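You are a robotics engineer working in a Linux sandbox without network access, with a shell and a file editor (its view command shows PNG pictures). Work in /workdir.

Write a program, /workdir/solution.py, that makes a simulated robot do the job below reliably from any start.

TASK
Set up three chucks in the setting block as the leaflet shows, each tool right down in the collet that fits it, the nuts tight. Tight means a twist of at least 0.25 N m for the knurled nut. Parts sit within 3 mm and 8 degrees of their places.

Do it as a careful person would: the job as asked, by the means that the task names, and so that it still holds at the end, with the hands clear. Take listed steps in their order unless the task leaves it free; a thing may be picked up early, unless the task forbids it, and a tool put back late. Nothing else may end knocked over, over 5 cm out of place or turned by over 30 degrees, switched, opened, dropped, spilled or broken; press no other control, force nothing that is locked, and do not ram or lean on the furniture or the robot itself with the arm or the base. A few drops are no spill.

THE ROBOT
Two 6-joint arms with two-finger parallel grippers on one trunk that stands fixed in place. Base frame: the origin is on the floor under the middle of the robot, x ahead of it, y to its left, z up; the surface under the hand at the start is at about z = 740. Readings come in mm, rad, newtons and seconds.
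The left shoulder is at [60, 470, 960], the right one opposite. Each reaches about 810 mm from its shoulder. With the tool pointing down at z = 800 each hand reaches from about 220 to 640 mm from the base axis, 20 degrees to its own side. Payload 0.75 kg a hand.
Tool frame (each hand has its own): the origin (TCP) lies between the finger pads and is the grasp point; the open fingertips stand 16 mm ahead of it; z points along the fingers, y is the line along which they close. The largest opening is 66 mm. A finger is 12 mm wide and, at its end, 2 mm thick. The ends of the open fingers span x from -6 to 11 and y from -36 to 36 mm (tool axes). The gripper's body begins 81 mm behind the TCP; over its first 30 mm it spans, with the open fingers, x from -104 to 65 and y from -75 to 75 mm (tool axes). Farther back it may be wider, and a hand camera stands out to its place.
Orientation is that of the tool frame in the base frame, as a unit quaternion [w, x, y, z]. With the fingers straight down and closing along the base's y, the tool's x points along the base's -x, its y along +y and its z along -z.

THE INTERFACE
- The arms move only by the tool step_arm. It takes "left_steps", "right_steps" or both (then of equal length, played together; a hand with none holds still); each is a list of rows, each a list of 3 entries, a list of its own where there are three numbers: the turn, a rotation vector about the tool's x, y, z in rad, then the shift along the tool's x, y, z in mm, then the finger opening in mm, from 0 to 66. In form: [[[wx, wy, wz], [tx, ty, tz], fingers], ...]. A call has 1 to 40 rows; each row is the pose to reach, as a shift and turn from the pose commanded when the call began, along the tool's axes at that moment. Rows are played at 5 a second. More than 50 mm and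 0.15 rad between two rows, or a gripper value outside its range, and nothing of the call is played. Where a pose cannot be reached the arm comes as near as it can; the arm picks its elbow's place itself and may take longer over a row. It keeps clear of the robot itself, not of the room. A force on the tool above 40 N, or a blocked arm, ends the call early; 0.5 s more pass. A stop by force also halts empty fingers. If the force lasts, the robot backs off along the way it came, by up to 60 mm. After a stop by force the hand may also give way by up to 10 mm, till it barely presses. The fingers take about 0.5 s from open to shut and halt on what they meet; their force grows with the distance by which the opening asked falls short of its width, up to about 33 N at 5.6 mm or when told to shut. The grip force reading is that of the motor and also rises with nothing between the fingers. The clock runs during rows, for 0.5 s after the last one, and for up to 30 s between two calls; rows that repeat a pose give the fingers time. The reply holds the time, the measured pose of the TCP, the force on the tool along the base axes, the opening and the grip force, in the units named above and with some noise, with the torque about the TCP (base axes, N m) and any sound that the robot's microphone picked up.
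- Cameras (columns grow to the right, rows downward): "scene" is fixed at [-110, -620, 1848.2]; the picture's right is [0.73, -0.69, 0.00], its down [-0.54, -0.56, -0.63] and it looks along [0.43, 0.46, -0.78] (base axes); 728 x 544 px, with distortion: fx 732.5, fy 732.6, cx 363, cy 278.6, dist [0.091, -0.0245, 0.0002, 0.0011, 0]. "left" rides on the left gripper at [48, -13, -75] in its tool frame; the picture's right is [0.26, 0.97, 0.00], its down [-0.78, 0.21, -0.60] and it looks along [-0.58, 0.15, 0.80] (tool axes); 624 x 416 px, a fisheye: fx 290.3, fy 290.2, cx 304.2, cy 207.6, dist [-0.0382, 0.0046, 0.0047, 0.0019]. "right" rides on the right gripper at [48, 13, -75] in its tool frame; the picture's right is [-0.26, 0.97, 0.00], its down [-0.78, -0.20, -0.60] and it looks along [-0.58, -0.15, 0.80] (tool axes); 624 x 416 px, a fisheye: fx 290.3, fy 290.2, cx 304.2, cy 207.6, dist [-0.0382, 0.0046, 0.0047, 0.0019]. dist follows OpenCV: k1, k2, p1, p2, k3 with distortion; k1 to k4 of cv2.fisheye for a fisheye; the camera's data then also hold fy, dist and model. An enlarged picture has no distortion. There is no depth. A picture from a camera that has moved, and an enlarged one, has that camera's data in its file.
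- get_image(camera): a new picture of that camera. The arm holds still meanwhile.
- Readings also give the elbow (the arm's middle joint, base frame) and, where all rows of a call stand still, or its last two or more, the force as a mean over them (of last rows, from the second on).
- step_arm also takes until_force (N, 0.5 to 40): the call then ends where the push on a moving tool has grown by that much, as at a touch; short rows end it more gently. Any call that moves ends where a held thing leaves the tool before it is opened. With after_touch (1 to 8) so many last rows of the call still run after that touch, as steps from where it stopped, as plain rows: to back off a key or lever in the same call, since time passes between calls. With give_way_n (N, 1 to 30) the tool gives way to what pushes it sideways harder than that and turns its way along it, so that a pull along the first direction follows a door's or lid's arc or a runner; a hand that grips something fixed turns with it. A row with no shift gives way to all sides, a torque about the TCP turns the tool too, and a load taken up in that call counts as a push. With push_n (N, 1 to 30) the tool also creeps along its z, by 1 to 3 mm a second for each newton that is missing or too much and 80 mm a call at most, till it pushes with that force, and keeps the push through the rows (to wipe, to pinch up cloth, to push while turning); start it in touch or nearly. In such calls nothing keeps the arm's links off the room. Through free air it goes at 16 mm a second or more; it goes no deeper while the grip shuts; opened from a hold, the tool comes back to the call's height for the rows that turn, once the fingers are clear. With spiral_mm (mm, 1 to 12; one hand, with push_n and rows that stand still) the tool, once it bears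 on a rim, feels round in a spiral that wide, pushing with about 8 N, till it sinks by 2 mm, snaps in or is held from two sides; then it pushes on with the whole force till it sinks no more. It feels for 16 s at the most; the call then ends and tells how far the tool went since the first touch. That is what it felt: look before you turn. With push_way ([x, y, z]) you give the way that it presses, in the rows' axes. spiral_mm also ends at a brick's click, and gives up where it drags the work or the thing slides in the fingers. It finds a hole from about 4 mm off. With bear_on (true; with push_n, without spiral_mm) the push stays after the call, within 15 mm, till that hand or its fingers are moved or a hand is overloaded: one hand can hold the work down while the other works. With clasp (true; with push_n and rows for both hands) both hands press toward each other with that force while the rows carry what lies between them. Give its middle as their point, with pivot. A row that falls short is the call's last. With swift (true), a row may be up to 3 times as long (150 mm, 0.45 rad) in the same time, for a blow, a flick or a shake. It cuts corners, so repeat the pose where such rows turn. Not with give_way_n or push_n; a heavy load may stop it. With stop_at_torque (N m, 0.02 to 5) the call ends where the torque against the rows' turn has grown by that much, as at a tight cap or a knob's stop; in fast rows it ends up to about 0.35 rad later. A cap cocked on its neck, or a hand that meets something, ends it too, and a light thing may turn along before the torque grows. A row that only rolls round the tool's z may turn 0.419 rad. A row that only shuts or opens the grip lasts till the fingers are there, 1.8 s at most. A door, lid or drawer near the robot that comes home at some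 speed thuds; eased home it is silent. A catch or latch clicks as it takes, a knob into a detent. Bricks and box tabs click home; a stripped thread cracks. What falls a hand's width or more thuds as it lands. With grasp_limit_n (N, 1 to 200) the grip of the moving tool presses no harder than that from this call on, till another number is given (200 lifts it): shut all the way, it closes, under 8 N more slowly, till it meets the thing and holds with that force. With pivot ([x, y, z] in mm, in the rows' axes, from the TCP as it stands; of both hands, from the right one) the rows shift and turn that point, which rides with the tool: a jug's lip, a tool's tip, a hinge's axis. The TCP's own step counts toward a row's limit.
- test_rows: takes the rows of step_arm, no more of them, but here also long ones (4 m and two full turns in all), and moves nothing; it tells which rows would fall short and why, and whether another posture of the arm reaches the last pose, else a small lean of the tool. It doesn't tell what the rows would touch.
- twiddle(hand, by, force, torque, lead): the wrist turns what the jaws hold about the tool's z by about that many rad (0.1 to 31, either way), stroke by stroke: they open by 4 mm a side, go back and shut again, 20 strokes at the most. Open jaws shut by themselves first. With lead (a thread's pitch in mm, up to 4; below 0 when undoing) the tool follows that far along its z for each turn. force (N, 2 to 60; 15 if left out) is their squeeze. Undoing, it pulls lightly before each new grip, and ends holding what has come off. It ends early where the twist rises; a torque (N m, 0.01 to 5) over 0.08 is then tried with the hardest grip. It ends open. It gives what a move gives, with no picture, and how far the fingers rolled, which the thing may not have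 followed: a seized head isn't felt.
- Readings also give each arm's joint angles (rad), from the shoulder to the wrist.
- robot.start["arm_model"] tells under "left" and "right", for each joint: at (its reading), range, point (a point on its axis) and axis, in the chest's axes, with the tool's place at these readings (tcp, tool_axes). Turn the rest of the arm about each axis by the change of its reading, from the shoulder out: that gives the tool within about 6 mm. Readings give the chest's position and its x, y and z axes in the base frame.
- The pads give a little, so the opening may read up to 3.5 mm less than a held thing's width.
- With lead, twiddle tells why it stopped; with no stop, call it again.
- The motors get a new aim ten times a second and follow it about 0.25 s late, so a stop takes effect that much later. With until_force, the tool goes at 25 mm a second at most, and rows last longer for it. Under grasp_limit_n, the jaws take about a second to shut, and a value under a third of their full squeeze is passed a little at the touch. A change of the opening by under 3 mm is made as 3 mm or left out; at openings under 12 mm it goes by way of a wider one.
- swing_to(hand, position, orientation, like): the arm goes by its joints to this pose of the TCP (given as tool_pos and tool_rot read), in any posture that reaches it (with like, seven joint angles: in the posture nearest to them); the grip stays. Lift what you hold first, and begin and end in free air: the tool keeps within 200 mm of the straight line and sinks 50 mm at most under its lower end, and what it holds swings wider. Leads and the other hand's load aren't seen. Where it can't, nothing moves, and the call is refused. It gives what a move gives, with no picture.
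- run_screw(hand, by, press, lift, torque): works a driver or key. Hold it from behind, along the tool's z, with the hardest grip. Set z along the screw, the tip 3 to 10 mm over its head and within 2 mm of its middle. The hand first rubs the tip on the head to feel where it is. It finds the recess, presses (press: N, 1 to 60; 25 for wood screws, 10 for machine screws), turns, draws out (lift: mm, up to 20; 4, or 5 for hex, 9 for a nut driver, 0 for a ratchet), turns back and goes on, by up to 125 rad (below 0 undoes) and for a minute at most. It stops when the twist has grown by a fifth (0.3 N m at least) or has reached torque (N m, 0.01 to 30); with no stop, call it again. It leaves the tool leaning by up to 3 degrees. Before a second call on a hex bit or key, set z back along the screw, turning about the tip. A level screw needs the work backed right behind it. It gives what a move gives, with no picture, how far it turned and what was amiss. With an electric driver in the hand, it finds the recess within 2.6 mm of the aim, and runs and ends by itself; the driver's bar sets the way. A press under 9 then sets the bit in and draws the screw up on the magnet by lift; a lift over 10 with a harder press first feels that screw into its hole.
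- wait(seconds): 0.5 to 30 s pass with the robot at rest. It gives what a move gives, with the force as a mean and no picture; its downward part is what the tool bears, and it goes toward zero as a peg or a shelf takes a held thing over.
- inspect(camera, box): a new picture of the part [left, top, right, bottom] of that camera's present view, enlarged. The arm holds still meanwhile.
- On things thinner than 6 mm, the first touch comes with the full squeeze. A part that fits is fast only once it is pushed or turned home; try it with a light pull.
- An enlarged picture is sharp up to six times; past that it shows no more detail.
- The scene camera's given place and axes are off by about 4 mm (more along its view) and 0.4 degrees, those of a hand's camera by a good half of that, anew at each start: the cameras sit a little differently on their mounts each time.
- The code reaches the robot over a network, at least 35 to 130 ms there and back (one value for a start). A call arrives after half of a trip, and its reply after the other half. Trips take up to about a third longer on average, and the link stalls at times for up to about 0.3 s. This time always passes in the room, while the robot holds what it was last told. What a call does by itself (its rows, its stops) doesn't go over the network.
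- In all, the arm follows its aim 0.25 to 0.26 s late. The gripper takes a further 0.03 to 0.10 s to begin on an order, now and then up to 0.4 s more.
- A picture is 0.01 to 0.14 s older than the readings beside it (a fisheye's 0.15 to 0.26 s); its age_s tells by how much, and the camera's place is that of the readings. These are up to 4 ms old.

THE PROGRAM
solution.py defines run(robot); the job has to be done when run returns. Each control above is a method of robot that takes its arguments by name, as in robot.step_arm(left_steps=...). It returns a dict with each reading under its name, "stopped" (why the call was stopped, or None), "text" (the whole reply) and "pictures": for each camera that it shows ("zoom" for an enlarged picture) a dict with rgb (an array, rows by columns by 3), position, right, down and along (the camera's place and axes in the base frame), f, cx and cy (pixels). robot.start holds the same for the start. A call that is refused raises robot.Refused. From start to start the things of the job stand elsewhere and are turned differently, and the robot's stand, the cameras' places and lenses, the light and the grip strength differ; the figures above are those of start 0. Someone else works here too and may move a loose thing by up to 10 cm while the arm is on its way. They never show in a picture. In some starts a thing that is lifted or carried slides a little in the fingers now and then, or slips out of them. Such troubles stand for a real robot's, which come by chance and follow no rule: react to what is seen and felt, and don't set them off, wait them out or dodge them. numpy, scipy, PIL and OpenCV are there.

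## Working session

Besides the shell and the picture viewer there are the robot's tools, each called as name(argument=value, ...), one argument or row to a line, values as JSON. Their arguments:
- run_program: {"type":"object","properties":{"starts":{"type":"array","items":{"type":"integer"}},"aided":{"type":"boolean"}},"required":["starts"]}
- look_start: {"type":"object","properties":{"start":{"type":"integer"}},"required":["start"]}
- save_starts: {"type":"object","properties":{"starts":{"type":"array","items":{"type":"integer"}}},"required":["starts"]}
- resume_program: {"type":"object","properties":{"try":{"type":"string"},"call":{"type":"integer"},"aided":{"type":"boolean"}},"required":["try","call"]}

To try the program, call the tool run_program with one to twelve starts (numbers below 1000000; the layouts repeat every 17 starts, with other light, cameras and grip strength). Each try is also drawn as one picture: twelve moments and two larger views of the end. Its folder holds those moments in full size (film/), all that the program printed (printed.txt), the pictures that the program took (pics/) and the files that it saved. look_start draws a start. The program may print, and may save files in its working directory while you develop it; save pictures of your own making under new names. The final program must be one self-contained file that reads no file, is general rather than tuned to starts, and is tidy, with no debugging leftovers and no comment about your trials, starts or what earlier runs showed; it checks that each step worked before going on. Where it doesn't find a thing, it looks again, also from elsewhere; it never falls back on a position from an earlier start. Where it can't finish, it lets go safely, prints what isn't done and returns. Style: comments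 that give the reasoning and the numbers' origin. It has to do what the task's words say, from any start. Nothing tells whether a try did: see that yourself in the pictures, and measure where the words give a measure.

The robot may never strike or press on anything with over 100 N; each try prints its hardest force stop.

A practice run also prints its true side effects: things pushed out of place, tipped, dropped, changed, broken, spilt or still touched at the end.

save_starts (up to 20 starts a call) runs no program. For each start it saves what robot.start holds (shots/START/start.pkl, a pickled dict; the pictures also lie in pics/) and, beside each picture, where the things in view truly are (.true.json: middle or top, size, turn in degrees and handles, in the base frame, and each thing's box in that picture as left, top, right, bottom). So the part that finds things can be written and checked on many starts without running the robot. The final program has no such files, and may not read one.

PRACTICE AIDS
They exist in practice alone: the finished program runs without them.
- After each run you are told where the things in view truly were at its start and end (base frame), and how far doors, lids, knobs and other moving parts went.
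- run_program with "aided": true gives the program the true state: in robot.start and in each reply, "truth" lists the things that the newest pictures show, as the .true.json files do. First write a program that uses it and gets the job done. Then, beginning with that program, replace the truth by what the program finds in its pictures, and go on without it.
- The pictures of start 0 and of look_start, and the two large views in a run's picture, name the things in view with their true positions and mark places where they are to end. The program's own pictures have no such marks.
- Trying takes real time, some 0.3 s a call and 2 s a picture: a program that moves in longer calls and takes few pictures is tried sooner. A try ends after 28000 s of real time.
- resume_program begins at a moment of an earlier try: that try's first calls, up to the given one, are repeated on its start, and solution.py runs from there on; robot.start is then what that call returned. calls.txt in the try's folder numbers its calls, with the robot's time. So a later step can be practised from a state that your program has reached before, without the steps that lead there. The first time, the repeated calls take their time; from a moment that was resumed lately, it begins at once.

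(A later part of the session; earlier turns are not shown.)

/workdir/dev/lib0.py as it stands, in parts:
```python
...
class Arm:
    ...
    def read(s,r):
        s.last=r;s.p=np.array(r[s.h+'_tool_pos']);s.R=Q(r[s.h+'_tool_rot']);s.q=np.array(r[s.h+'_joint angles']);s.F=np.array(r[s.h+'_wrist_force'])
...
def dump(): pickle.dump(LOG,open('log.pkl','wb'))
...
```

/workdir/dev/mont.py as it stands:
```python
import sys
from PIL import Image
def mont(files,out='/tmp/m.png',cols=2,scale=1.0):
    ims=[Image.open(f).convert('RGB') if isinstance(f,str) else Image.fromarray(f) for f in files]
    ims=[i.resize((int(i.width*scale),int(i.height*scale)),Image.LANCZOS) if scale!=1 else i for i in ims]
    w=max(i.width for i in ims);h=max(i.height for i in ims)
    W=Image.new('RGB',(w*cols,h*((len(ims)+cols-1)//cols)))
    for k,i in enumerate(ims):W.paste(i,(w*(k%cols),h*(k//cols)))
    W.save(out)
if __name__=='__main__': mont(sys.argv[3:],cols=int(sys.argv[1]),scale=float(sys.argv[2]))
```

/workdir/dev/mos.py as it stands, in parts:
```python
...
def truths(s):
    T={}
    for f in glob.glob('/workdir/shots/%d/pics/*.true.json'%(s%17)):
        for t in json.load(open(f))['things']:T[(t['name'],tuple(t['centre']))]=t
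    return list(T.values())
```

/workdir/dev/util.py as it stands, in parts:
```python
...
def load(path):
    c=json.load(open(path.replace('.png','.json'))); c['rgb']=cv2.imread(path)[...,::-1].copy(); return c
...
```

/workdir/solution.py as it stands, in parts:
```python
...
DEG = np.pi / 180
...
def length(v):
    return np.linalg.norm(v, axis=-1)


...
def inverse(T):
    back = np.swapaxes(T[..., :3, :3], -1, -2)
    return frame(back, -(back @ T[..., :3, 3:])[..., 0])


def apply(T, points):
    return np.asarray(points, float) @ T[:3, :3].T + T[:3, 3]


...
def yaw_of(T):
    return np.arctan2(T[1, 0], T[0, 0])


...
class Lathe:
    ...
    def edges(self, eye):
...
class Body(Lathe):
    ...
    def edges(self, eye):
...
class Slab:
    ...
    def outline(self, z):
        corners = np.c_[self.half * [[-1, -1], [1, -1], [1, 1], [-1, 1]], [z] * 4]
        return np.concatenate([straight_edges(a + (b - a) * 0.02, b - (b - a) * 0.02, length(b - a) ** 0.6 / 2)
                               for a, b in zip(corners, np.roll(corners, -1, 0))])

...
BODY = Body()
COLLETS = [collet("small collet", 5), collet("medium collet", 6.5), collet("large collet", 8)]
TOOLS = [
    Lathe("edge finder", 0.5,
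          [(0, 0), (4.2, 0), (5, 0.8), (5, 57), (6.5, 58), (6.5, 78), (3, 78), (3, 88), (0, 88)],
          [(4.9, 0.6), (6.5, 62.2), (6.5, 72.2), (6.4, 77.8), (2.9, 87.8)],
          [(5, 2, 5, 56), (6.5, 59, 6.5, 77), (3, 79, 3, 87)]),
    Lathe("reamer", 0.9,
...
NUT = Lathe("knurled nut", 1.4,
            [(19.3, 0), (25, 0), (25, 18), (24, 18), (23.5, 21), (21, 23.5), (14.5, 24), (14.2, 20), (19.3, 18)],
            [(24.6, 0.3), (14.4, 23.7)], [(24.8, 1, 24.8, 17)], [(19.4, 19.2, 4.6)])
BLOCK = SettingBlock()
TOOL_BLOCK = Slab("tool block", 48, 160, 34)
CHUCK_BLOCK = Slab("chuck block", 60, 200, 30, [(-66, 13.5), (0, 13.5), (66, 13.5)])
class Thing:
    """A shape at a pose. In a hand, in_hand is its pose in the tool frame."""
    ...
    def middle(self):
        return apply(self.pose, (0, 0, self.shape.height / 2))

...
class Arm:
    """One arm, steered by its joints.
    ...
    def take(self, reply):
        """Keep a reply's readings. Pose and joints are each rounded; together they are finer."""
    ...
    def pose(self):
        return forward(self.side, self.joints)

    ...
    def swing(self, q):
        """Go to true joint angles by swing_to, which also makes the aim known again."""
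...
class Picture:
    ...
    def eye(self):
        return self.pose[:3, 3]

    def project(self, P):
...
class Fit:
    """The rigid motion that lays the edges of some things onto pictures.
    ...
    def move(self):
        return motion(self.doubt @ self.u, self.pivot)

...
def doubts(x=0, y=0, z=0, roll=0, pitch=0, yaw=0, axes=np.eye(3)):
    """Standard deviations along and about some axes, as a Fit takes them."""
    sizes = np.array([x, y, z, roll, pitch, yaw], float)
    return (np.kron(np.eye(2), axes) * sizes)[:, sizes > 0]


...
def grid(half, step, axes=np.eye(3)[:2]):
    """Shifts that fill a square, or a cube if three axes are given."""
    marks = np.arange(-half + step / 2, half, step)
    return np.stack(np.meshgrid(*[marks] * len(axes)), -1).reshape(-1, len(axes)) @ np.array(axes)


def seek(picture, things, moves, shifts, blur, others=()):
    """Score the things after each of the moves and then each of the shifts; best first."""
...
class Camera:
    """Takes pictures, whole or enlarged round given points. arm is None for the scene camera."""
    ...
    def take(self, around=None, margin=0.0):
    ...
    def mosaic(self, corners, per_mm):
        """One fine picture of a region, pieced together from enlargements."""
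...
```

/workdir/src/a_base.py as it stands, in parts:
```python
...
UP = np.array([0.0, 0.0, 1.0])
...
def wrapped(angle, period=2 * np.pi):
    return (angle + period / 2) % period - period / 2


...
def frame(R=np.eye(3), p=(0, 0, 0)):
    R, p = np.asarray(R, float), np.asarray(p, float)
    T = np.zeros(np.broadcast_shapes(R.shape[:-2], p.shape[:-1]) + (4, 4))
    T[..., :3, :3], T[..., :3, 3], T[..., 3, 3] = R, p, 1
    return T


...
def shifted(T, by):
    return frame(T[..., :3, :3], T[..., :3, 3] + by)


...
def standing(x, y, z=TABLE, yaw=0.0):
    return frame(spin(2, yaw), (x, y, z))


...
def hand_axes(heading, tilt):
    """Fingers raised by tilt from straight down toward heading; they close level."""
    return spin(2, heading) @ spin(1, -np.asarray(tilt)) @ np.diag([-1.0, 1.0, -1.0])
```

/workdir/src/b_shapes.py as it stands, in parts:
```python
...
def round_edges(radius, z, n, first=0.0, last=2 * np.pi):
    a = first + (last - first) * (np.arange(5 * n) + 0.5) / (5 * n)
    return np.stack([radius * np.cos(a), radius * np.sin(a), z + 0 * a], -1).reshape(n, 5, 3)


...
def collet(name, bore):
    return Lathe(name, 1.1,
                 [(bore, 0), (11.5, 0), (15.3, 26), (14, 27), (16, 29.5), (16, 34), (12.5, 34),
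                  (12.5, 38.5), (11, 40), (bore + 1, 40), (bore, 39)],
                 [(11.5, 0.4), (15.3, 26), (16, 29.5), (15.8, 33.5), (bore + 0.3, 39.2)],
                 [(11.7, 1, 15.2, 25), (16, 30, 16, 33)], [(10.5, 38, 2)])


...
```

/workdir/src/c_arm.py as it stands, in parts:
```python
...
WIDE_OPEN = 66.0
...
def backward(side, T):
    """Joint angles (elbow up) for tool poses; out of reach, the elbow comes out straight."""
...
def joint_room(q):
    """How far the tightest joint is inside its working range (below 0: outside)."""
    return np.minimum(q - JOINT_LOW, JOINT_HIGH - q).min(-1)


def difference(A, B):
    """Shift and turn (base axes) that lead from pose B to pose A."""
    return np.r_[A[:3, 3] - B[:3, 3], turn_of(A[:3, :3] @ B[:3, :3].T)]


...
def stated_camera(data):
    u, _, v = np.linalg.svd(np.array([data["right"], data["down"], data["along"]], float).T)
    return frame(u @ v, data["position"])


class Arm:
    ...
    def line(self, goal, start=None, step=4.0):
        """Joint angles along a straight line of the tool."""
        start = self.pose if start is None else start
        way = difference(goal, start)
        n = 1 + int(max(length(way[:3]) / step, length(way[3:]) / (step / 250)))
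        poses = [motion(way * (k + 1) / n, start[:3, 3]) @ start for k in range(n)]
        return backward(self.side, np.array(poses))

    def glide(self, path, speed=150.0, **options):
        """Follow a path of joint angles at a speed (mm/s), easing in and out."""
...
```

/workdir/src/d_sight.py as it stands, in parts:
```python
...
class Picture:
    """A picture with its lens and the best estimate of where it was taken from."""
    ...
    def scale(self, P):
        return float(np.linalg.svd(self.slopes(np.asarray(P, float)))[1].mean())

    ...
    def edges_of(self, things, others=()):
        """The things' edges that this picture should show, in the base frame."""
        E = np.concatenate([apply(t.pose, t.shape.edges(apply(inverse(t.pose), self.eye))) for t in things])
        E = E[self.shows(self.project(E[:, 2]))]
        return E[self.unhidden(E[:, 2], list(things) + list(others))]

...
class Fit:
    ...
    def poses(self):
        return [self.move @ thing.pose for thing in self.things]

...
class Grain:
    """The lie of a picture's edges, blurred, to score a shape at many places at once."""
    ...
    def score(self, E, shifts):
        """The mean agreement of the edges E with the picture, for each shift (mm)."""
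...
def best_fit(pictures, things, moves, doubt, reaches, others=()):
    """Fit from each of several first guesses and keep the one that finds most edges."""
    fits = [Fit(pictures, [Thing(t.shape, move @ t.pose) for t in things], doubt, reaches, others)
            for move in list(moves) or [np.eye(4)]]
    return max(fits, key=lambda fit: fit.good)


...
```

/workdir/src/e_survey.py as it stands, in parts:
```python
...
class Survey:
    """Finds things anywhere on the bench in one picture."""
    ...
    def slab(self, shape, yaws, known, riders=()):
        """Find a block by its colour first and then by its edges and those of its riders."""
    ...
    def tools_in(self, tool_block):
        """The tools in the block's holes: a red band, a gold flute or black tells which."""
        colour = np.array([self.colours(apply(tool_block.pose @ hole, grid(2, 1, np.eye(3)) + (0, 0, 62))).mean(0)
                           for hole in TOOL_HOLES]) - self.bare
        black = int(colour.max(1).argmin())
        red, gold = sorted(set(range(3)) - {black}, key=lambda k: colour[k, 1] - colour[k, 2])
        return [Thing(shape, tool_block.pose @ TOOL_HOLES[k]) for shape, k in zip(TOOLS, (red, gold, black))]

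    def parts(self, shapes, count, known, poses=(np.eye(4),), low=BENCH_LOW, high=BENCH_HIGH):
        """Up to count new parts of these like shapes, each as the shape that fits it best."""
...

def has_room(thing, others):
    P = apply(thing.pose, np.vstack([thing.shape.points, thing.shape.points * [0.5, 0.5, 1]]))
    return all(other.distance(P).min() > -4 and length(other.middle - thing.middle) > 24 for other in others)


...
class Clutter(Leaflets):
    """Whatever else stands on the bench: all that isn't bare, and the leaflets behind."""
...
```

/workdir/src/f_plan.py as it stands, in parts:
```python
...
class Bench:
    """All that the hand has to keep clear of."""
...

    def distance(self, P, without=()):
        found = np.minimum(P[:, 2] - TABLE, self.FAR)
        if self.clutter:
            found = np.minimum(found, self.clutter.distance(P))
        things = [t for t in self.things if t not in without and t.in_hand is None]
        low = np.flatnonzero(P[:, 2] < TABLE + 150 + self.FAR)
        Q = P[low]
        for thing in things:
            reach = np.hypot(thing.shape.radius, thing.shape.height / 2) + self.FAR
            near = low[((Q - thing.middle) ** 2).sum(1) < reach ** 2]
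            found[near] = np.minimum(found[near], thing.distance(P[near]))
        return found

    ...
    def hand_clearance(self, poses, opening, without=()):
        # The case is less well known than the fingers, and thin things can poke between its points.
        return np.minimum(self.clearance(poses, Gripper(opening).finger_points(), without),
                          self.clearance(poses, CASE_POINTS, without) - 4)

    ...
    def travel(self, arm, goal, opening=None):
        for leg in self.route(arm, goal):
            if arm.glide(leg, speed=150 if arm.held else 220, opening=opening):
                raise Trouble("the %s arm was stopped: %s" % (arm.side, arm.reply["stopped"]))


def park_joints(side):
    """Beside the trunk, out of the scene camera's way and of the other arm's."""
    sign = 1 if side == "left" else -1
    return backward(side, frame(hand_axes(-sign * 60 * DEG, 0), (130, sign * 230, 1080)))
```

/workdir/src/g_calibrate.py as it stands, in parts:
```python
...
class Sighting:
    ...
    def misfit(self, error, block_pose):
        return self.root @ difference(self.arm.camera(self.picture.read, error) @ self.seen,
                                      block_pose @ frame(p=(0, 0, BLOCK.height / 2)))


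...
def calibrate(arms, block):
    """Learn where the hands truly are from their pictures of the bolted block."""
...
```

```bash
cd /workdir && cat > src/h_job.py <<'E'
# ----------------------------------------------------------------------- job

class Job:
    def __init__(self, robot):
        self.robot = robot
        self.arms = [Arm(robot, side) for side in ("right", "left")]
        self.scene = Camera(robot)

    def prepare(self):
        for arm in self.arms:
            arm.swing(park_joints(arm.side))
        self.block = Survey(self.scene.take()).slab(BLOCK, np.arange(-12, 13, 2) * DEG, [])
        self.sightings = calibrate(self.arms, self.block)
        self.align_scene()
        self.survey()

    def align_scene(self):
        """Correct the scene camera's place so that it sees the block where the hands do."""
        view, block = self.scene.view, self.block
        picture = self.scene.take(block.shape.outline(block.shape.height)[:, 0] @ block.pose[:3, :3].T + block.pose[:3, 3], 25)
        moves = seek(picture, [block], [np.eye(4)], grid(30, 1.5), 1.0)
        fit = Fit([picture], [block], doubts(3, 3, 5, 0.005, 0.005, 0.005, view.pose[:3, :3]), (), pivot=view.eye)
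        start = np.linalg.lstsq(fit.doubt[:3, :3], moves[0][:3, 3], rcond=None)[0]
        fit = Fit([picture], [block], fit.doubt, (3, 2, 1, 0.6), pivot=view.eye, start=np.r_[start, 0, 0, 0])
        view.pose = inverse(fit.move) @ view.pose
        self.scene_fit = fit

    def survey(self):
        survey = Survey(self.scene.mosaic(BENCH_CORNERS, 1.6))
        known = [self.block]
        yaws = np.arange(0, 180, 3) * DEG
        self.tool_block = survey.slab(TOOL_BLOCK, yaws, known, [Thing(TOOLS[1], hole) for hole in TOOL_HOLES])
        known += [self.tool_block] + survey.tools_in(self.tool_block)
        known += [survey.slab(CHUCK_BLOCK, yaws, known)]
        for shapes in ([NUT], [BODY], COLLETS):
            known += survey.parts(shapes, 3, known)
        self.bench = Bench(known, Clutter(survey, self.block, known))
E
cat > dev/hooks.py <<'E'
# ---- dev hooks
import pickle, time, io, base64, zlib, traceback
np.set_printoptions(precision=2,suppress=True,linewidth=200)
_OUT=[None];_T0=time.time()
class Counted:
    def __init__(s,r,n=0):s._r=r;s.n=n;s.start=r.start;s.Refused=r.Refused;s.clock=0;s.truth=r.start.get('truth')
    def __getattr__(s,k):
        f=getattr(s._r,k)
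        def g(**kw):
            s.n+=1;x=f(**kw);s.clock=x.get('clock',s.clock);s.truth=x.get('truth',s.truth);return x
        return g
R=[None]
def say(*a):
    if _OUT[0] is None:_OUT[0]=open('out.txt','w')
    print('[%d %.0f]'%(R[0].n,R[0].clock) if R[0] else '',*a,file=_OUT[0],flush=True)
def _consts():
    d={s.name:s for s in [BODY,NUT,BLOCK,TOOL_BLOCK,CHUCK_BLOCK]+COLLETS+TOOLS};return d
class _P(pickle.Pickler):
    def persistent_id(s,o):
        if isinstance(o,Counted):return 'robot'
        if isinstance(o,(Lathe,Slab)) and _consts().get(o.name) is o:return o.name
        if isinstance(o,np.ndarray) and o.size>100000:return 'big'
        if isinstance(o,type) and globals().get(o.__name__) is o and o.__module__==Arm.__module__:return 'cls:'+o.__name__
        return None
    def reducer_override(s,o):
        if type(o).__module__==Arm.__module__ and not isinstance(o,type) and hasattr(o,'__dict__') and not callable(o):
            return object.__new__,(type(o),),o.__dict__
        return NotImplemented
class _U(pickle.Unpickler):
    def persistent_load(s,k):
        return R[0] if k=='robot' else None if k=='big' else globals()[k[4:]] if k.startswith('cls:') else _consts()[k]
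def checkpoint(job,name):
    b=io.BytesIO();_P(b).dump((R[0].n if R[0] else 0,job));open('cp_%s.pkl'%name,'wb').write(b.getvalue());say('checkpoint',name)
def restore(data):
    n,job=_U(io.BytesIO(data)).load()
    if R[0]:R[0].n=n
    return job
def sketch(pic,fits,name,s=1):
    im=cv2.resize((255*(pic.rgb/255.)**.8).astype(np.uint8),None,fx=s,fy=s,interpolation=cv2.INTER_CUBIC)
    for f in fits:
        if not f.seen:continue
        E=apply(f.move@inverse(f.last_move),f.edges[0])
        for u,g in zip(pic.project(E),f.found):
            if np.abs(u).max()<3000:cv2.polylines(im,[(((u[1:4]+.5)*s-.5)*16).astype(np.int32)],False,(0,255,0) if g else (255,0,0),1,cv2.LINE_AA,4)
    cv2.imwrite('s%03d_%s.jpg'%(R[0].n if R[0] else 0,name),im[...,::-1])
_imp=Fit.improve
def _improve(s,*a):
    s.last_move=s.move;return _imp(s,*a)
Fit.improve=_improve
E
cat > dev/build.py <<'E'
import sys,glob,base64,zlib
def build(extra=None,cp=None,out='/workdir/solution.py',dev=True):
    s=''.join(open(f).read() for f in sorted(glob.glob('/workdir/src/*.py')))
    if dev:s+='\n\n'+open('/workdir/dev/hooks.py').read()
    if cp:s+='\nCP=zlib.decompress(base64.b64decode(%r))\n'%base64.b64encode(zlib.compress(open(cp,'rb').read()))
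    elif dev:s+='\nCP=None\n'
    for e in extra or ():s+='\n\n'+open(e).read()
    open(out,'w').write(s.rstrip()+'\n');compile(s,'solution.py','exec')
if __name__=='__main__':
    a=sys.argv[1:]
    if a and a[0]=='final':build(dev=False)
    else:build([x for x in a if x.endswith('.py')],([x for x in a if x.endswith('.pkl')]+[None])[0])
E
cat > dev/x2.py <<'E'
def run(robot):
    R[0]=robot=Counted(robot)
    job=Job(robot);job.prepare()
    say('t',time.time()-_T0,'block',job.block.pose[:3,3],yaw_of(job.block.pose)/DEG)
    for a in job.arms:
        say(a.side,a.error[:6]*1e3,a.error[6:9],a.error[9:]*1e3,[(s.sound,round(float(length(s.misfit(a.error,job.block.pose))),1)) for s in job.sightings if s.arm is a])
        say(a.lag*1e3)
    say('scene',job.scene_fit.u,job.scene_fit.share)
    del job.sightings,job.scene_fit
    for t in job.bench.things:
        say(t.shape.name,t.pose[:3,3])
        if t.shape is BODY or t.shape in COLLETS:job.scene.take(t.middle[None])
    checkpoint(job,'prep')
E
python3 dev/build.py dev/x2.py
```

```text
(no output)
```

run_program(
  starts=[17,19,22,26],
)

```text
start 17: the program ran to its end; ended at 118 s after 60 calls; force stops 0; side effects: none; picture: runs/014_start17/film.png
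truly, at the start (base frame, mm): chuck body middle [366.0, -28.0, 773.0], turned 127.0 degrees; small collet middle [253.0, 115.0, 760.0], turned -25.0 degrees; edge finder middle [498.0, -332.0, 790.0], turned -99.0 degrees; chuck body middle [484.0, 56.0, 773.0], turned 146.0 degrees; medium collet middle [329.0, 114.0, 760.0], turned -135.0 degrees; reamer middle [444.0, -323.0, 794.0], turned -99.0 degrees; chuck body middle [404.0, -114.0, 773.0], turned 67.0 degrees; large collet middle [261.0, 13.0, 760.0], turned 49.0 degrees; test bar middle [552.0, -341.0, 788.0], turned -99.0 degrees; knurled nut middle [333.0, -126.0, 752.0], turned -95.0 degrees; knurled nut middle [336.0, -236.0, 752.0], turned 63.0 degrees; knurled nut middle [274.0, -337.0, 752.0], turned -81.0 degrees; tool block middle [498.0, -332.0, 757.0], turned -99.0 degrees; locking pin middle [350.0, 266.0, 764.0], turned -90.0 degrees; chuck block middle [479.0, 100.0, 755.0], turned -83.0 degrees; pin rest middle [350.0, 255.0, 752.0], turned -90.0 degrees
truly, at the end (base frame, mm): chuck body middle [366.0, -28.0, 773.0], turned 127.0 degrees; small collet middle [253.0, 115.0, 760.0], turned -25.0 degrees; edge finder middle [498.0, -332.0, 790.0], turned -99.0 degrees; chuck body middle [484.0, 56.0, 773.0], turned 146.0 degrees; medium collet middle [329.0, 114.0, 760.0], turned -135.0 degrees; reamer middle [444.0, -323.0, 794.0], turned -99.0 degrees; chuck body middle [404.0, -114.0, 773.0], turned 67.0 degrees; large collet middle [261.0, 13.0, 760.0], turned 49.0 degrees; test bar middle [552.0, -341.0, 788.0], turned -99.0 degrees; knurled nut middle [333.0, -126.0, 752.0], turned -95.0 degrees; knurled nut middle [336.0, -236.0, 752.0], turned 63.0 degrees; knurled nut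 middle [274.0, -337.0, 752.0], turned -81.0 degrees; locking pin middle [350.0, 266.0, 764.0], turned -90.0 degrees; letter t type middle [317.0, 381.0, 767.0], turned -90.0 degrees; pin rest middle [350.0, 255.0, 752.0], turned -90.0 degrees; letter x type middle [317.0, 427.0, 767.0], turned -90.0 degrees

start 19: the program ran to its end; ended at 124 s after 55 calls; force stops 0; side effects: none; picture: runs/014_start19/film.png
truly, at the start (base frame, mm): chuck body middle [602.0, 44.0, 773.0], turned 144.0 degrees; small collet middle [458.0, 105.0, 760.0], turned 34.0 degrees; edge finder middle [543.0, -200.0, 790.0], turned -70.0 degrees; chuck body middle [597.0, 272.0, 773.0], turned -84.0 degrees; medium collet middle [330.0, 215.0, 760.0], turned 8.0 degrees; reamer middle [492.0, -220.0, 794.0], turned -70.0 degrees; chuck body middle [481.0, 266.0, 773.0], turned 107.0 degrees; large collet middle [436.0, 5.0, 760.0], turned -156.0 degrees; test bar middle [595.0, -181.0, 788.0], turned -70.0 degrees; knurled nut middle [325.0, 24.0, 752.0], turned -61.0 degrees; knurled nut middle [385.0, -61.0, 752.0], turned -94.0 degrees; knurled nut middle [373.0, -149.0, 752.0], turned 47.0 degrees; locking pin middle [400.0, 366.0, 764.0], turned -90.0 degrees; pin rest middle [400.0, 355.0, 752.0], turned -90.0 degrees; chuck block middle [525.0, 182.0, 755.0], turned -90.0 degrees; tool block middle [543.0, -200.0, 757.0], turned -70.0 degrees
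truly, at the end (base frame, mm): chuck body middle [602.0, 44.0, 773.0], turned 144.0 degrees; small collet middle [458.0, 105.0, 760.0], turned 34.0 degrees; edge finder middle [543.0, -200.0, 790.0], turned -70.0 degrees; chuck body middle [597.0, 272.0, 773.0], turned -84.0 degrees; medium collet middle [330.0, 215.0, 760.0], turned 8.0 degrees; reamer middle [492.0, -220.0, 794.0], turned -70.0 degrees; chuck body middle [481.0, 266.0, 773.0], turned 107.0 degrees; large collet middle [436.0, 5.0, 760.0], turned -156.0 degrees; test bar middle [595.0, -181.0, 788.0], turned -70.0 degrees; knurled nut middle [325.0, 24.0, 752.0], turned -61.0 degrees; knurled nut middle [385.0, -61.0, 752.0], turned -94.0 degrees; knurled nut middle [373.0, -149.0, 752.0], turned 47.0 degrees; locking pin middle [400.0, 366.0, 764.0], turned -90.0 degrees

start 22: the program ran to its end; ended at 106 s after 54 calls; force stops 0; side effects: none; picture: runs/014_start22/film.png
truly, at the start (base frame, mm): chuck body middle [277.0, 97.0, 773.0], turned -63.0 degrees; small collet middle [276.0, -66.0, 760.0], turned 134.0 degrees; edge finder middle [494.0, -422.0, 790.0], turned -102.0 degrees; chuck body middle [395.0, -194.0, 773.0], turned 124.0 degrees; medium collet middle [408.0, 84.0, 760.0], turned 156.0 degrees; reamer middle [440.0, -410.0, 794.0], turned -102.0 degrees; chuck body middle [533.0, 28.0, 773.0], turned -44.0 degrees; large collet middle [379.0, -119.0, 760.0], turned 117.0 degrees; test bar middle [548.0, -433.0, 788.0], turned -102.0 degrees; knurled nut middle [283.0, -148.0, 752.0], turned -172.0 degrees; knurled nut middle [337.0, -282.0, 752.0], turned -146.0 degrees; knurled nut middle [293.0, -418.0, 752.0], turned -111.0 degrees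; locking pin middle [350.0, 166.0, 764.0], turned -90.0 degrees; pin rest middle [350.0, 155.0, 752.0], turned -90.0 degrees; chuck block middle [481.0, -25.0, 755.0], turned -81.0 degrees; letter t type middle [317.0, 281.0, 767.0], turned -90.0 degrees
truly, at the end (base frame, mm): chuck body middle [277.0, 97.0, 773.0], turned -63.0 degrees; small collet middle [276.0, -66.0, 760.0], turned 134.0 degrees; edge finder middle [494.0, -422.0, 790.0], turned -102.0 degrees; chuck body middle [395.0, -194.0, 773.0], turned 124.0 degrees; medium collet middle [408.0, 84.0, 760.0], turned 156.0 degrees; reamer middle [440.0, -410.0, 794.0], turned -102.0 degrees; chuck body middle [533.0, 28.0, 773.0], turned -44.0 degrees; large collet middle [379.0, -119.0, 760.0], turned 117.0 degrees; test bar middle [548.0, -433.0, 788.0], turned -102.0 degrees; knurled nut middle [283.0, -148.0, 752.0], turned -172.0 degrees; knurled nut middle [337.0, -282.0, 752.0], turned -146.0 degrees; knurled nut middle [293.0, -418.0, 752.0], turned -111.0 degrees; letter t type middle [317.0, 281.0, 767.0], turned -90.0 degrees; letter x type middle [317.0, 327.0, 767.0], turned -90.0 degrees; letter h type middle [363.0, 281.0, 767.0], turned -90.0 degrees; locking pin middle [350.0, 166.0, 764.0], turned -90.0 degrees

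start 26: the program ran to its end; ended at 117 s after 56 calls; force stops 0; side effects: none; picture: runs/014_start26/film.png
truly, at the start (base frame, mm): chuck body middle [619.0, -102.0, 773.0], turned -42.0 degrees; small collet middle [315.0, -22.0, 760.0], turned 74.0 degrees; edge finder middle [559.0, -365.0, 790.0], turned -67.0 degrees; chuck body middle [416.0, -204.0, 773.0], turned -122.0 degrees; medium collet middle [347.0, 64.0, 760.0], turned -51.0 degrees; reamer middle [508.0, -386.0, 794.0], turned -67.0 degrees; chuck body middle [451.0, 103.0, 773.0], turned 172.0 degrees; large collet middle [414.0, -114.0, 760.0], turned -110.0 degrees; test bar middle [610.0, -343.0, 788.0], turned -67.0 degrees; knurled nut middle [337.0, -142.0, 752.0], turned 132.0 degrees; knurled nut middle [399.0, -348.0, 752.0], turned 108.0 degrees; knurled nut middle [324.0, -398.0, 752.0], turned -87.0 degrees; locking pin middle [400.0, 216.0, 764.0], turned -90.0 degrees; chuck block middle [503.0, 55.0, 755.0], turned -96.0 degrees; pin rest middle [400.0, 205.0, 752.0], turned -90.0 degrees; letter t type middle [367.0, 331.0, 767.0], turned -90.0 degrees
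truly, at the end (base frame, mm): chuck body middle [619.0, -102.0, 773.0], turned -42.0 degrees; small collet middle [315.0, -22.0, 760.0], turned 74.0 degrees; edge finder middle [559.0, -365.0, 790.0], turned -67.0 degrees; chuck body middle [416.0, -204.0, 773.0], turned -122.0 degrees; medium collet middle [347.0, 64.0, 760.0], turned -51.0 degrees; reamer middle [508.0, -386.0, 794.0], turned -67.0 degrees; chuck body middle [451.0, 103.0, 773.0], turned 172.0 degrees; large collet middle [414.0, -114.0, 760.0], turned -110.0 degrees; test bar middle [610.0, -343.0, 788.0], turned -67.0 degrees; knurled nut middle [337.0, -142.0, 752.0], turned 132.0 degrees; knurled nut middle [399.0, -348.0, 752.0], turned 108.0 degrees; knurled nut middle [324.0, -398.0, 752.0], turned -87.0 degrees; letter t type middle [367.0, 331.0, 767.0], turned -90.0 degrees; locking pin middle [400.0, 216.0, 764.0], turned -90.0 degrees; letter x type middle [367.0, 377.0, 767.0], turned -90.0 degrees; pin rest middle [400.0, 205.0, 752.0], turned -90.0 degrees
```

```bash
cd /workdir && cat runs/014_start17/out.txt; for s in 19 22 26; do grep -E "block \[.*\] |^\S+ \S+ (left|right|scene)|body|collet" runs/014_start$s/out.txt; done; tail -8 runs/014_start17/calls.txt | cut -c1-200
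```

```text
[54 105] t 105.79898643493652 block [ 491.14 -108.08  740.  ] 0.04701225779207894
[54 105] right [-32.23  -1.39  -1.1   87.35   4.5   44.37] [-0.85 -0.38 -3.1 ] [3.35 1.86 2.13] [(True, 1.7), (True, 2.1), (True, 1.9), (True, 1.7), (True, 2.6), (True, 2.2), (True, 2.5)]
[54 105] [[  1.08   0.     0.    -5.92]
 [ -2.18  47.32   4.   -10.98]
 [ -1.28  41.     5.    -5.5 ]
 [ -0.42   8.8   20.    -5.6 ]
 [ -0.96   8.74  20.    -2.48]
 [ -0.57   0.     0.    -5.99]]
[54 105] left [  1.88   6.88 -11.01  11.59  25.07 -31.85] [ 1.48 -0.64  0.57] [-5.7   2.05  0.77] [(True, 2.1), (True, 2.4), (True, 1.3), (True, 1.4), (True, 2.1), (True, 1.3), (True, 2.3)]
[54 105] [[  1.06   0.     0.    -6.2 ]
 [ -6.4   55.1    4.   -13.27]
 [  2.36  22.62   5.    -7.52]
 [ -0.43   8.52  20.    -3.7 ]
 [  1.67  16.    20.    -2.85]
 [ -0.22   0.     0.    -2.91]]
[54 105] scene [ 0.03  0.07  0.05 -0.45  0.14  1.32] 0.6854838709677419
[54 105] setting block [ 491.14 -108.08  740.  ]
[54 105] tool block [ 498.69 -330.6   740.  ]
[54 105] edge finder [ 498.69 -330.6   746.  ]
[54 105] reamer [ 444.41 -321.74  746.  ]
[54 105] test bar [ 552.98 -339.46  746.  ]
[54 105] chuck block [479.57 103.5  740.  ]
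[54 105] knurled nut [ 332.54 -123.68  740.  ]
[54 105] knurled nut [ 336.03 -234.62  740.  ]
[54 105] knurled nut [ 273.32 -335.91  740.  ]
[54 105] chuck body [ 404.56 -111.85  740.  ]
[55 105] chuck body [366.72 -25.24 740.  ]
[56 105] chuck body [485.16  58.65 740.  ]
[57 105] large collet [261.2   15.34 740.  ]
[58 105] medium collet [252.99 118.94 740.  ]
[59 105] large collet [330.07 117.86 740.  ]
[60 105] checkpoint prep
[49 113] t 103.84854507446289 block [540.02 -12.42 740.  ] -0.26143537417484314
[49 113] right [ -3.33   5.06  -3.77  -1.48   8.95 -64.31] [-0.43 -2.05  2.93] [-4.69  2.41  1.19] [(True, 1.8), (True, 0.8), (True, 1.6), (True, 1.4), (True, 1.3), (True, 1.2), (True, 1.0)]
[49 113] left [-19.73   4.     0.52  34.22 -25.08 -18.16] [-1.55  1.19 -5.24] [0.57 1.26 1.08] [(True, 1.5), (True, 1.6), (True, 1.8), (True, 2.1), (True, 2.1), (True, 1.0), (True, 2.4)]
[49 113] scene [ 0.17 -0.12  0.37 -0.23 -0.61 -0.51] 0.8629032258064516
[49 113] chuck body [601.5   39.04 740.  ]
[50 113] chuck body [597.81 266.11 740.  ]
[51 113] chuck body [481.54 260.16 740.  ]
[52 113] large collet [436.24   1.2  740.  ]
[53 113] small collet [458.4  100.17 740.  ]
[54 113] medium collet [331.08 209.62 740.  ]
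[48 92] t 93.26889204978943 block [ 493.12 -208.62  740.  ] 0.03998866683585452
[48 92] right [  3.26   2.05   0.01  -5.07 -14.38  43.6 ] [-0.51 -0.67  1.26] [ 0.24 -1.16 -0.24] [(True, 2.4), (True, 1.2), (True, 1.4), (True, 1.8), (True, 1.5), (True, 1.7), (True, 1.2)]
[48 92] left [  4.92   1.64  -2.05 -18.55 -17.45 -35.87] [ 2.4   0.89 -1.68] [-5.07  0.04 -0.94] [(True, 1.9), (True, 3.0), (True, 1.8), (True, 2.6), (True, 4.4), (True, 1.3), (True, 3.5)]
[48 92] scene [-0.08 -0.54 -1.4   1.42 -0.21 -0.24] 0.8467741935483871
[48 92] chuck body [ 397.05 -194.62  740.  ]
[49 92] chuck body [534.78  27.32 740.  ]
[50 92] chuck body [279.43  95.25 740.  ]
[51 92] medium collet [409.81  83.27 740.  ]
[52 92] large collet [ 381.04 -119.87  740.  ]
[53 92] small collet [277.72 -66.68 740.  ]
[50 102] t 103.77743625640869 block [ 538.55 -163.16  740.  ] -0.9770111713915258
[50 102] right [-29.51  -2.66  -2.26  55.35  32.84  13.89] [-0.04  0.34  1.4 ] [1.74 2.81 2.25] [(True, 0.8), (True, 1.1), (True, 1.1), (True, 1.9), (True, 1.8), (True, 3.3), (True, 3.0)]
[50 102] left [ -0.98   1.73   4.92  -8.67 -25.7  -64.96] [ 1.67  0.84 -2.41] [ 0.4  -1.81 -2.48] [(True, 1.3), (True, 0.4), (True, 1.2), (True, 1.6), (True, 2.3), (True, 1.3), (True, 1.2)]
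[50 102] scene [ 0.06 -1.08  1.14  0.61 -0.71 -1.03] 0.6854838709677419
[50 102] chuck body [453.37  97.76 740.  ]
[51 102] chuck body [ 415.29 -206.32  740.  ]
[52 102] chuck body [ 617.5  -108.78  740.  ]
[53 102] large collet [ 413.76 -116.46  740.  ]
[54 102] medium collet [349.17  62.31 740.  ]
[55 102] small collet [316.52 -23.52 740.  ]
53 106.9 s inspect
54 107.0 s inspect
55 117.2 s inspect
56 117.3 s inspect
57 117.4 s inspect
58 117.5 s inspect
59 117.6 s inspect
60 117.6 s inspect
```

```bash
cd /workdir && cat > dev/S.py <<'E'
import sys,glob,json,pickle,time
sys.path.insert(0,'/workdir/dev')
exec(compile(''.join(open(f).read() for f in sorted(glob.glob('/workdir/src/*.py')))+open('/workdir/dev/hooks.py').read(),'src','exec'))
from mont import mont
def loadpic(path,pose=None):
    c=json.load(open(path.replace('.png','.json')));c['rgb']=cv2.imread(path)[...,::-1].copy()
    return Picture(c,stated_camera(c) if pose is None else pose)
def draw(pic,E,good=None,s=1,im=None,gamma=.8):
    if im is None:im=cv2.resize((255*(pic.rgb/255.)**gamma).astype(np.uint8),None,fx=s,fy=s,interpolation=cv2.INTER_CUBIC)
    for i,u in enumerate(pic.project(E)):
        if np.abs(u).max()<3000:cv2.polylines(im,[(((u[1:4]+.5)*s-.5)*16).astype(np.int32)],False,(0,255,0) if good is None or good[i] else (255,0,0),1,cv2.LINE_AA,4)
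    return im
def drawfit(pic,f,s=1,im=None):return draw(pic,apply(f.move@inverse(f.last_move),f.edges[0]),f.found,s,im)
def crop(im,u,w,h):
    u=np.int32(u);return cv2.getRectSubPix(im,(w,h),(float(u[0]),float(u[1])))
def loadcp(f):return restore(open(f,'rb').read())
def truths(s):
    T={}
    for f in glob.glob('/workdir/shots/%d/pics/*.true.json'%(s%17)):
        for t in json.load(open(f))['things']:T[(t['name'],tuple(t['centre']))]=t
    return list(T.values())
SHAPES={s.name:s for s in [BODY,NUT,BLOCK,TOOL_BLOCK,CHUCK_BLOCK]+COLLETS+TOOLS}
E
python3 - <<'E'
p='/workdir/src/e_survey.py';s=open(p).read()
s=s.replace('''def has_room(''','''def bore_of(picture, collet, others):
    """The radius at which a collet's top turns dark toward its middle, on the far side."""
    radii = np.arange(3.5, 10, 0.25)
    eye = apply(inverse(collet.pose), picture.eye)
    bearing = np.arctan2(eye[1], eye[0])
    rings = np.array([round_edges(r, 39, 30, bearing, bearing + 2 * np.pi) for r in radii])
    grain = Grain(picture, 0.25 * picture.scale(collet.middle))
    scores = [grain.score(apply(collet.pose, ring), grid(0.75, 0.5)).max() for ring in rings]
    return np.array(scores)


def yaw_scores(picture, body, others, yaws):
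    """How well a body's shank agrees with a picture, turned by each of the yaws."""
    grain, scores = Grain(picture, 0.3 * picture.scale(body.middle)), []
    for yaw in yaws:
        turned = Thing(BODY, body.pose @ standing(0, 0, 0, yaw))
        E = picture.edges_of([turned], others)
        E = E[apply(inverse(turned.pose), E[:, 2])[:, 2] < BODY.SHANK_LENGTH - 1]
        scores.append(grain.score(E, grid(0.75, 0.5)).max() * len(E) / (len(E) + 10) if len(E) else 0.0)
    return np.array(scores)


def has_room(''');open(p,'w').write(s)
E
cat > /tmp/t2.py <<'E'
import sys;sys.path.insert(0,'dev')
from S import *
o=[]
for s in (17,19,22,26):
    d='runs/014_start%d'%s;job=loadcp(d+'/cp_prep.pkl');fs=sorted(glob.glob(d+'/pics/*zoom.png'))[-6:];T=truths(s)
    for t,f in zip([t for t in job.bench.things if t.shape is BODY or t.shape in COLLETS],fs):
        p=loadpic(f,job.scene.view.pose);oth=[k for k in job.bench.things if k is not t]
        tr=min(T,key=lambda k:length(k['centre'][:2]-t.pose[:2,3]))
        ft=Fit([p],[t],doubts(2,2,1),(1.5,1,.6),oth);t.pose=ft.poses[0]
        if t.shape is BODY:
            Y=np.arange(0,180,4)*DEG;sc=yaw_scores(p,t,oth,Y);y=Y[sc.argmax()]
            t.pose=t.pose@standing(0,0,0,y);ft=Fit([p],[t],doubts(1,1,1,yaw=.05),(1,.6),oth)
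            print(s,'body err %.1f %.1f'%(wrapped(y/DEG-tr['yaw']-90,180),wrapped(yaw_of(ft.poses[0])/DEG-tr['yaw']-90,180)),'best %.2f other %.2f'%(sc.max(),sc[np.abs(wrapped(Y-y,np.pi))>.3].max()))
        else:print(s,tr['name'],(bore_of(p,t,oth)*10).round().astype(int))
        o.append(crop(drawfit(p,ft,1),p.project(t.middle),260,270))
mont(o,cols=6)
E
python3 /tmp/t2.py
```

```text
17 body err 87.0 87.0 best 0.21 other 0.20
17 body err -37.0 -37.0 best 0.00 other 0.00
17 body err 28.0 28.0 best 0.27 other 0.22
17 large collet [0 0 0 0 0 0 0 0 0 0 0 0 0 1 1 1 2 3 4 5 6 7 8 8 8 7]
17 small collet [ 0  0  1  1  2  3  4  5  7  7  7  7  7  6  5  4  3  1  1  0  0  0 -1 -1  0  0]
17 medium collet [2 2 2 1 1 1 1 2 2 3 3 3 4 5 6 7 7 7 7 6 4 4 4 4 5 5]
19 body err -2.0 -0.9 best 0.30 other 0.28
19 body err -2.0 -1.4 best 0.30 other 0.25
19 body err 76.0 76.0 best 0.24 other 0.24
19 large collet [-1 -1 -1 -1 -1 -1 -1 -1 -1  0  0  0  1  1  2  3  5  6  7  8  8  7  6  6  5  4]
19 small collet [1 2 2 3 5 6 7 7 7 7 5 3 3 2 1 1 0 0 1 1 1 1 2 2 2 2]
19 medium collet [1 0 0 0 0 1 1 2 4 4 5 7 7 7 7 7 6 5 4 3 3 2 2 2 2 2]
22 body err -2.0 -1.7 best 0.28 other 0.24
22 body err -62.0 -62.2 best 0.10 other 0.09
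22 body err 1.0 -0.9 best 0.35 other 0.32
22 medium collet [2 2 2 2 2 2 3 4 4 4 5 6 7 8 8 7 6 4 3 3 2 2 2 2 2 2]
22 large collet [0 0 0 0 0 0 0 0 0 0 0 0 1 1 2 4 5 6 7 8 8 7 6 5 4 4]
22 small collet [0 1 2 3 4 5 7 8 8 7 5 4 3 2 1 1 0 0 0 1 1 2 2 2 2 2]
26 body err -82.0 -82.0 best 0.00 other 0.00
26 body err 0.0 -0.7 best 0.28 other 0.25
26 body err 68.0 67.7 best 0.29 other 0.29
26 large collet [-1 -1 -1  0  0  0  0  0  0  1  1  1  1  2  3  3  5  6  7  8  9  8  7  6  5  4]
26 medium collet [0 0 0 1 0 0 1 2 2 3 4 6 8 8 8 7 6 5 4 3 3 2 2 2 2 2]
26 small collet [1 2 3 4 5 6 7 8 8 7 6 4 3 2 1 1 0 0 0 1 1 1 2 2 2 2]
```

View /tmp/m.png

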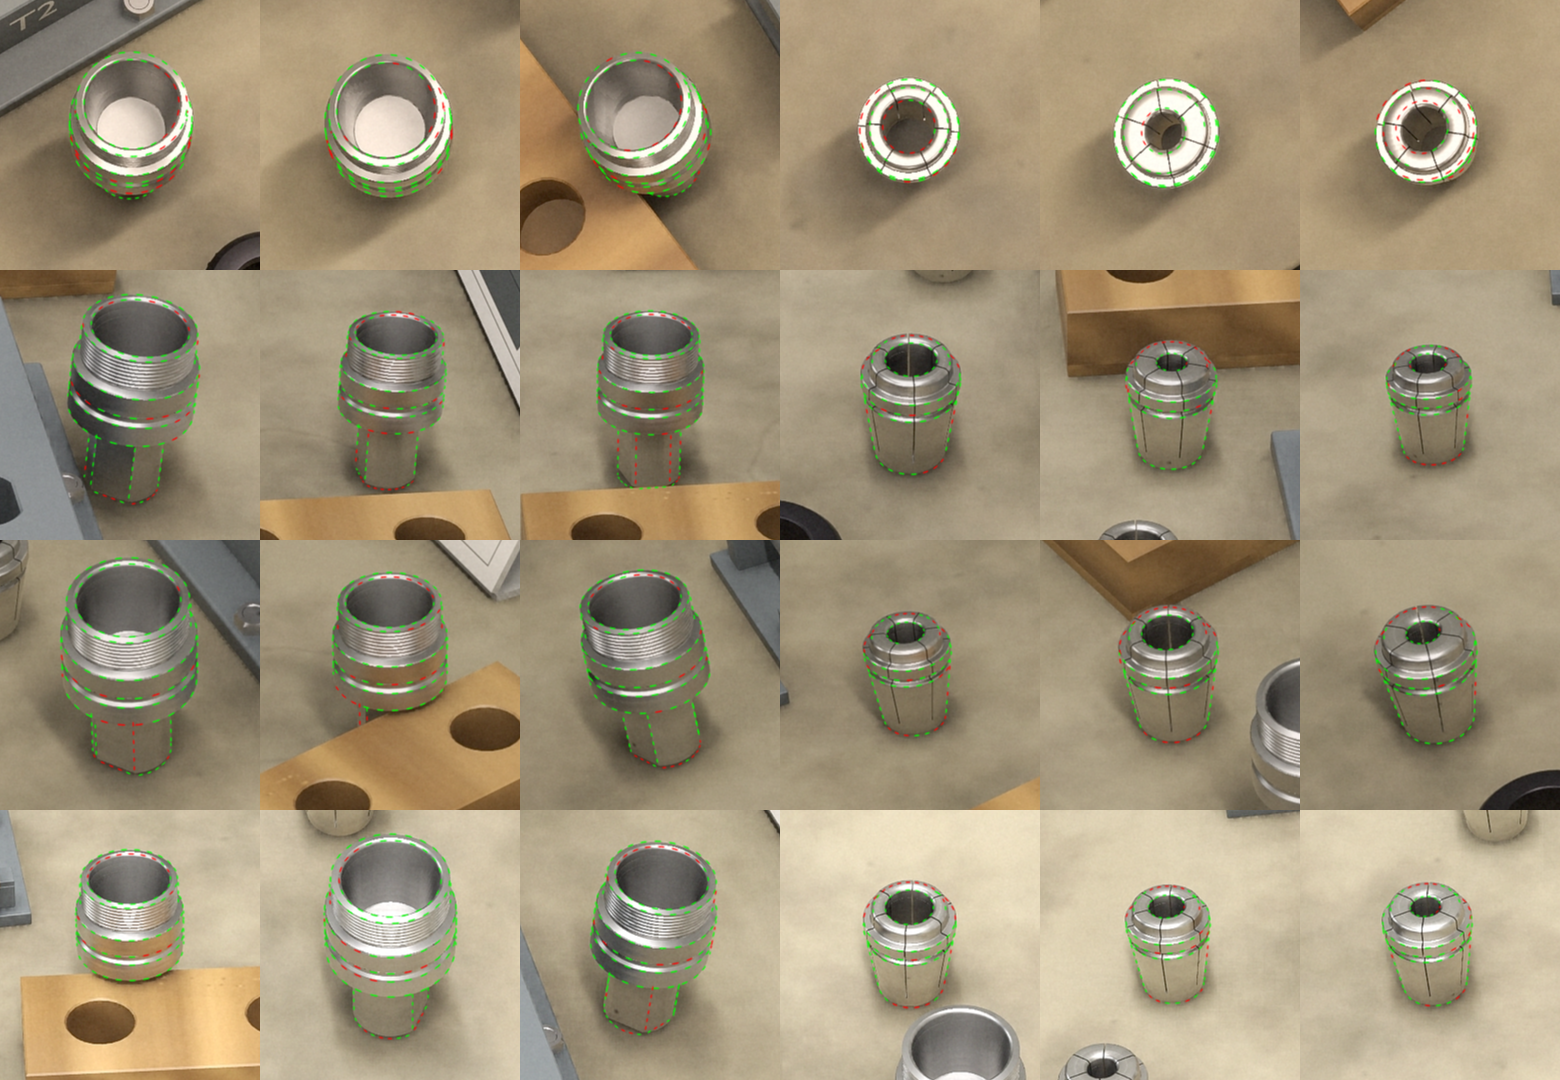

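```bash
cd /workdir && python3 - <<'E'
p='/workdir/src/e_survey.py';s=open(p).read()
a=s.index('def bore_of(');b=s.index('def yaw_scores(')
s=s[:a]+'''def bore_of(picture, collet):
    """The radius of a collet's bore; its edge shows 0.6 mm farther out, on the chamfer."""
    radii = np.arange(4.5, 9.6, 0.25)
    grain = Grain(picture, 0.25 * picture.scale(collet.middle))
    scores = [grain.score(apply(collet.pose, round_edges(r, 39, 30)), grid(0.75, 0.5)).max() for r in radii]
    return radii[np.argmax(np.convolve(scores, np.ones(3), "same"))] - 0.6


'''+s[b:];open(p,'w').write(s)
p='/workdir/src/f_plan.py';s=open(p).read()
s+='''class Hold:
    """How a shape is gripped: the point z of its axis lies ahead of the TCP, between the pads."""

    HEADINGS, TILTS = np.arange(0, 360, 5) * DEG, np.arange(0, 71, 5) * DEG

    def __init__(self, z, ahead, width):
        self.z, self.ahead, self.width = z, ahead, width
        self.opening = min(width + 16.0, WIDE_OPEN)

    def grasp(self, heading, tilt):
        """The tool's pose in the part's frame. The pads' middle is 2.5 mm off the tool's z."""
        return frame(hand_axes(heading, tilt), (0, 0, self.z)) @ frame(p=(-2.5, 0, -self.ahead))

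    def costs(self, bench, side, pose, rise, without=()):
        """For each tilt and heading: how awkward it is to hold the part at this pose and rise above it."""
        tools = pose @ self.grasp(*np.meshgrid(self.HEADINGS, self.TILTS))
        room = np.min([joint_room(backward(side, shifted(tools, up * UP))) for up in (0, rise / 2, rise)], 0)
        clear = np.zeros(room.shape)
        # Heights are known better than places, and the fingertips work close above things.
        clear[room > 0] = bench.hand_clearance(shifted(tools[room > 0], 4 * UP), self.opening, without)
        cost = 3 * np.maximum(1 - room / 0.3, 0) ** 2 + 5 * np.maximum(1 - clear / 10, 0) ** 2
        return np.where(clear > 3, cost + 0.3 * (self.TILTS[:, None] / DEG / 30 - 0.8) ** 2, np.inf)


# The heights keep the fingertips some 3 mm above the bench, the block or the collet.
HOLDS = {BODY: Hold(49, 4, 42), NUT: Hold(12.5, 9, 50),
         TOOLS[0]: Hold(68, 4, 13), TOOLS[1]: Hold(72, 4, 14), TOOLS[2]: Hold(70, 4, 20)}
HOLDS.update({shape: Hold(32, 9, 32) for shape in COLLETS})


'''
open(p,'w').write(s)
p='/workdir/src/h_job.py';s=open(p).read()
s=s.replace('''        self.bench = Bench(known, Clutter(survey, self.block, known))
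''','''        self.bench = Bench(known, Clutter(survey, self.block, known))
        collets = [t for t in known if t.shape in COLLETS]
        bores = []
        for collet in collets:
            picture = self.scene.take(collet.middle[None])
            collet.pose = Fit([picture], [collet], doubts(2, 2, 1), (1.5, 1, 0.6), self.bench.besides(collet)).poses[0]
            bores.append(bore_of(picture, collet))
        for shape, k in zip(COLLETS, np.argsort(bores)):
            collets[k].shape = shape
''')
s+='''
    def socket(self, k):
        """The pose of a body that is home in socket k."""
        return self.block.pose @ frame(p=(0, BLOCK.SOCKETS[k], BLOCK.height - BODY.SHANK_LENGTH))

    def locate(self, arm, part, slack):
        others = self.bench.besides(part)
        picture = arm.eye.take(apply(part.pose, part.shape.points), slack + 3)
        moves = seek(picture, [part], [np.eye(4)], grid(slack, 0.7), 0.5, others)
        fit = best_fit([picture], [part], moves, doubts(2, 2, 1, 0.004, 0.004), (1.5, 1, 0.5, 0.4), others)
        part.pose = fit.poses[0]
        return picture, fit
'''
open(p,'w').write(s)
p='/workdir/src/f_plan.py';s=open(p).read()
s=s.replace('''    def distance(self, P, without=()):
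''','''    def besides(self, *things):
        return [t for t in self.things if t not in things]

    def distance(self, P, without=()):
''',1);open(p,'w').write(s)
E
cat > dev/x3.py <<'E'
def yawfit(job,pic,part):
    Y=np.arange(0,180,3)*DEG;oth=job.bench.besides(part);sc=yaw_scores(pic,part,oth,Y);y=Y[sc.argmax()]
    part.pose=part.pose@standing(0,0,0,y);f=Fit([pic],[part],doubts(.5,.5,.5,.004,.004,.05),(1,.5,.4),oth);part.pose=f.poses[0]
    say('yaw %.1f'%(yaw_of(part.pose)/DEG%180),'best %.2f other %.2f'%(sc.max(),sc[np.abs(wrapped(Y-y,np.pi))>.3].max()),f.good,f.seen);return f
def run(robot):
    R[0]=robot=Counted(robot)
    job=restore(CP);B=job.bench;H=HOLDS[BODY]
    for part in [t for t in B.things if t.shape is BODY]:
        t0=time.process_time()
        C=np.array([H.costs(B,a.side,part.pose,45) for a in job.arms]);a,t,h=np.unravel_index(C.argmin(),C.shape);arm=job.arms[a]
        say(part.pose[:3,3],arm.side,H.TILTS[t]/DEG,H.HEADINGS[h]/DEG,C.min(),np.isfinite(C).sum((1,2)),time.process_time()-t0)
        B.travel(arm,backward(arm.side,shifted(part.pose@H.grasp(H.HEADINGS[h],H.TILTS[t]),45*UP)),H.opening)
        p0=part.pose;pic,f=job.locate(arm,part,8);say('moved',part.pose[:3,3]-p0[:3,3],f.good,f.seen)
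        f=yawfit(job,pic,part);sketch(pic,[f],'pre')
        G=H.grasp(H.HEADINGS[h]+yaw_of(p0)-yaw_of(part.pose),H.TILTS[t])
        arm.glide(arm.line(part.pose@G),speed=60);say('miss',difference(arm.pose,part.pose@G)*[1,1,1,1e3,1e3,1e3])
        p0=part.pose;pic,f=job.locate(arm,part,2);say('moved',part.pose[:3,3]-p0[:3,3],f.good,f.seen)
        f=yawfit(job,pic,part);sketch(pic,[f],'at');checkpoint(job,'at%d'%robot.n)
        arm.glide(arm.line(shifted(arm.pose,45*UP)),speed=100)
        B.travel(arm,park_joints(arm.side))
E
python3 dev/build.py dev/x3.py runs/014_start19/cp_prep.pkl
```

```text
(no output)
```

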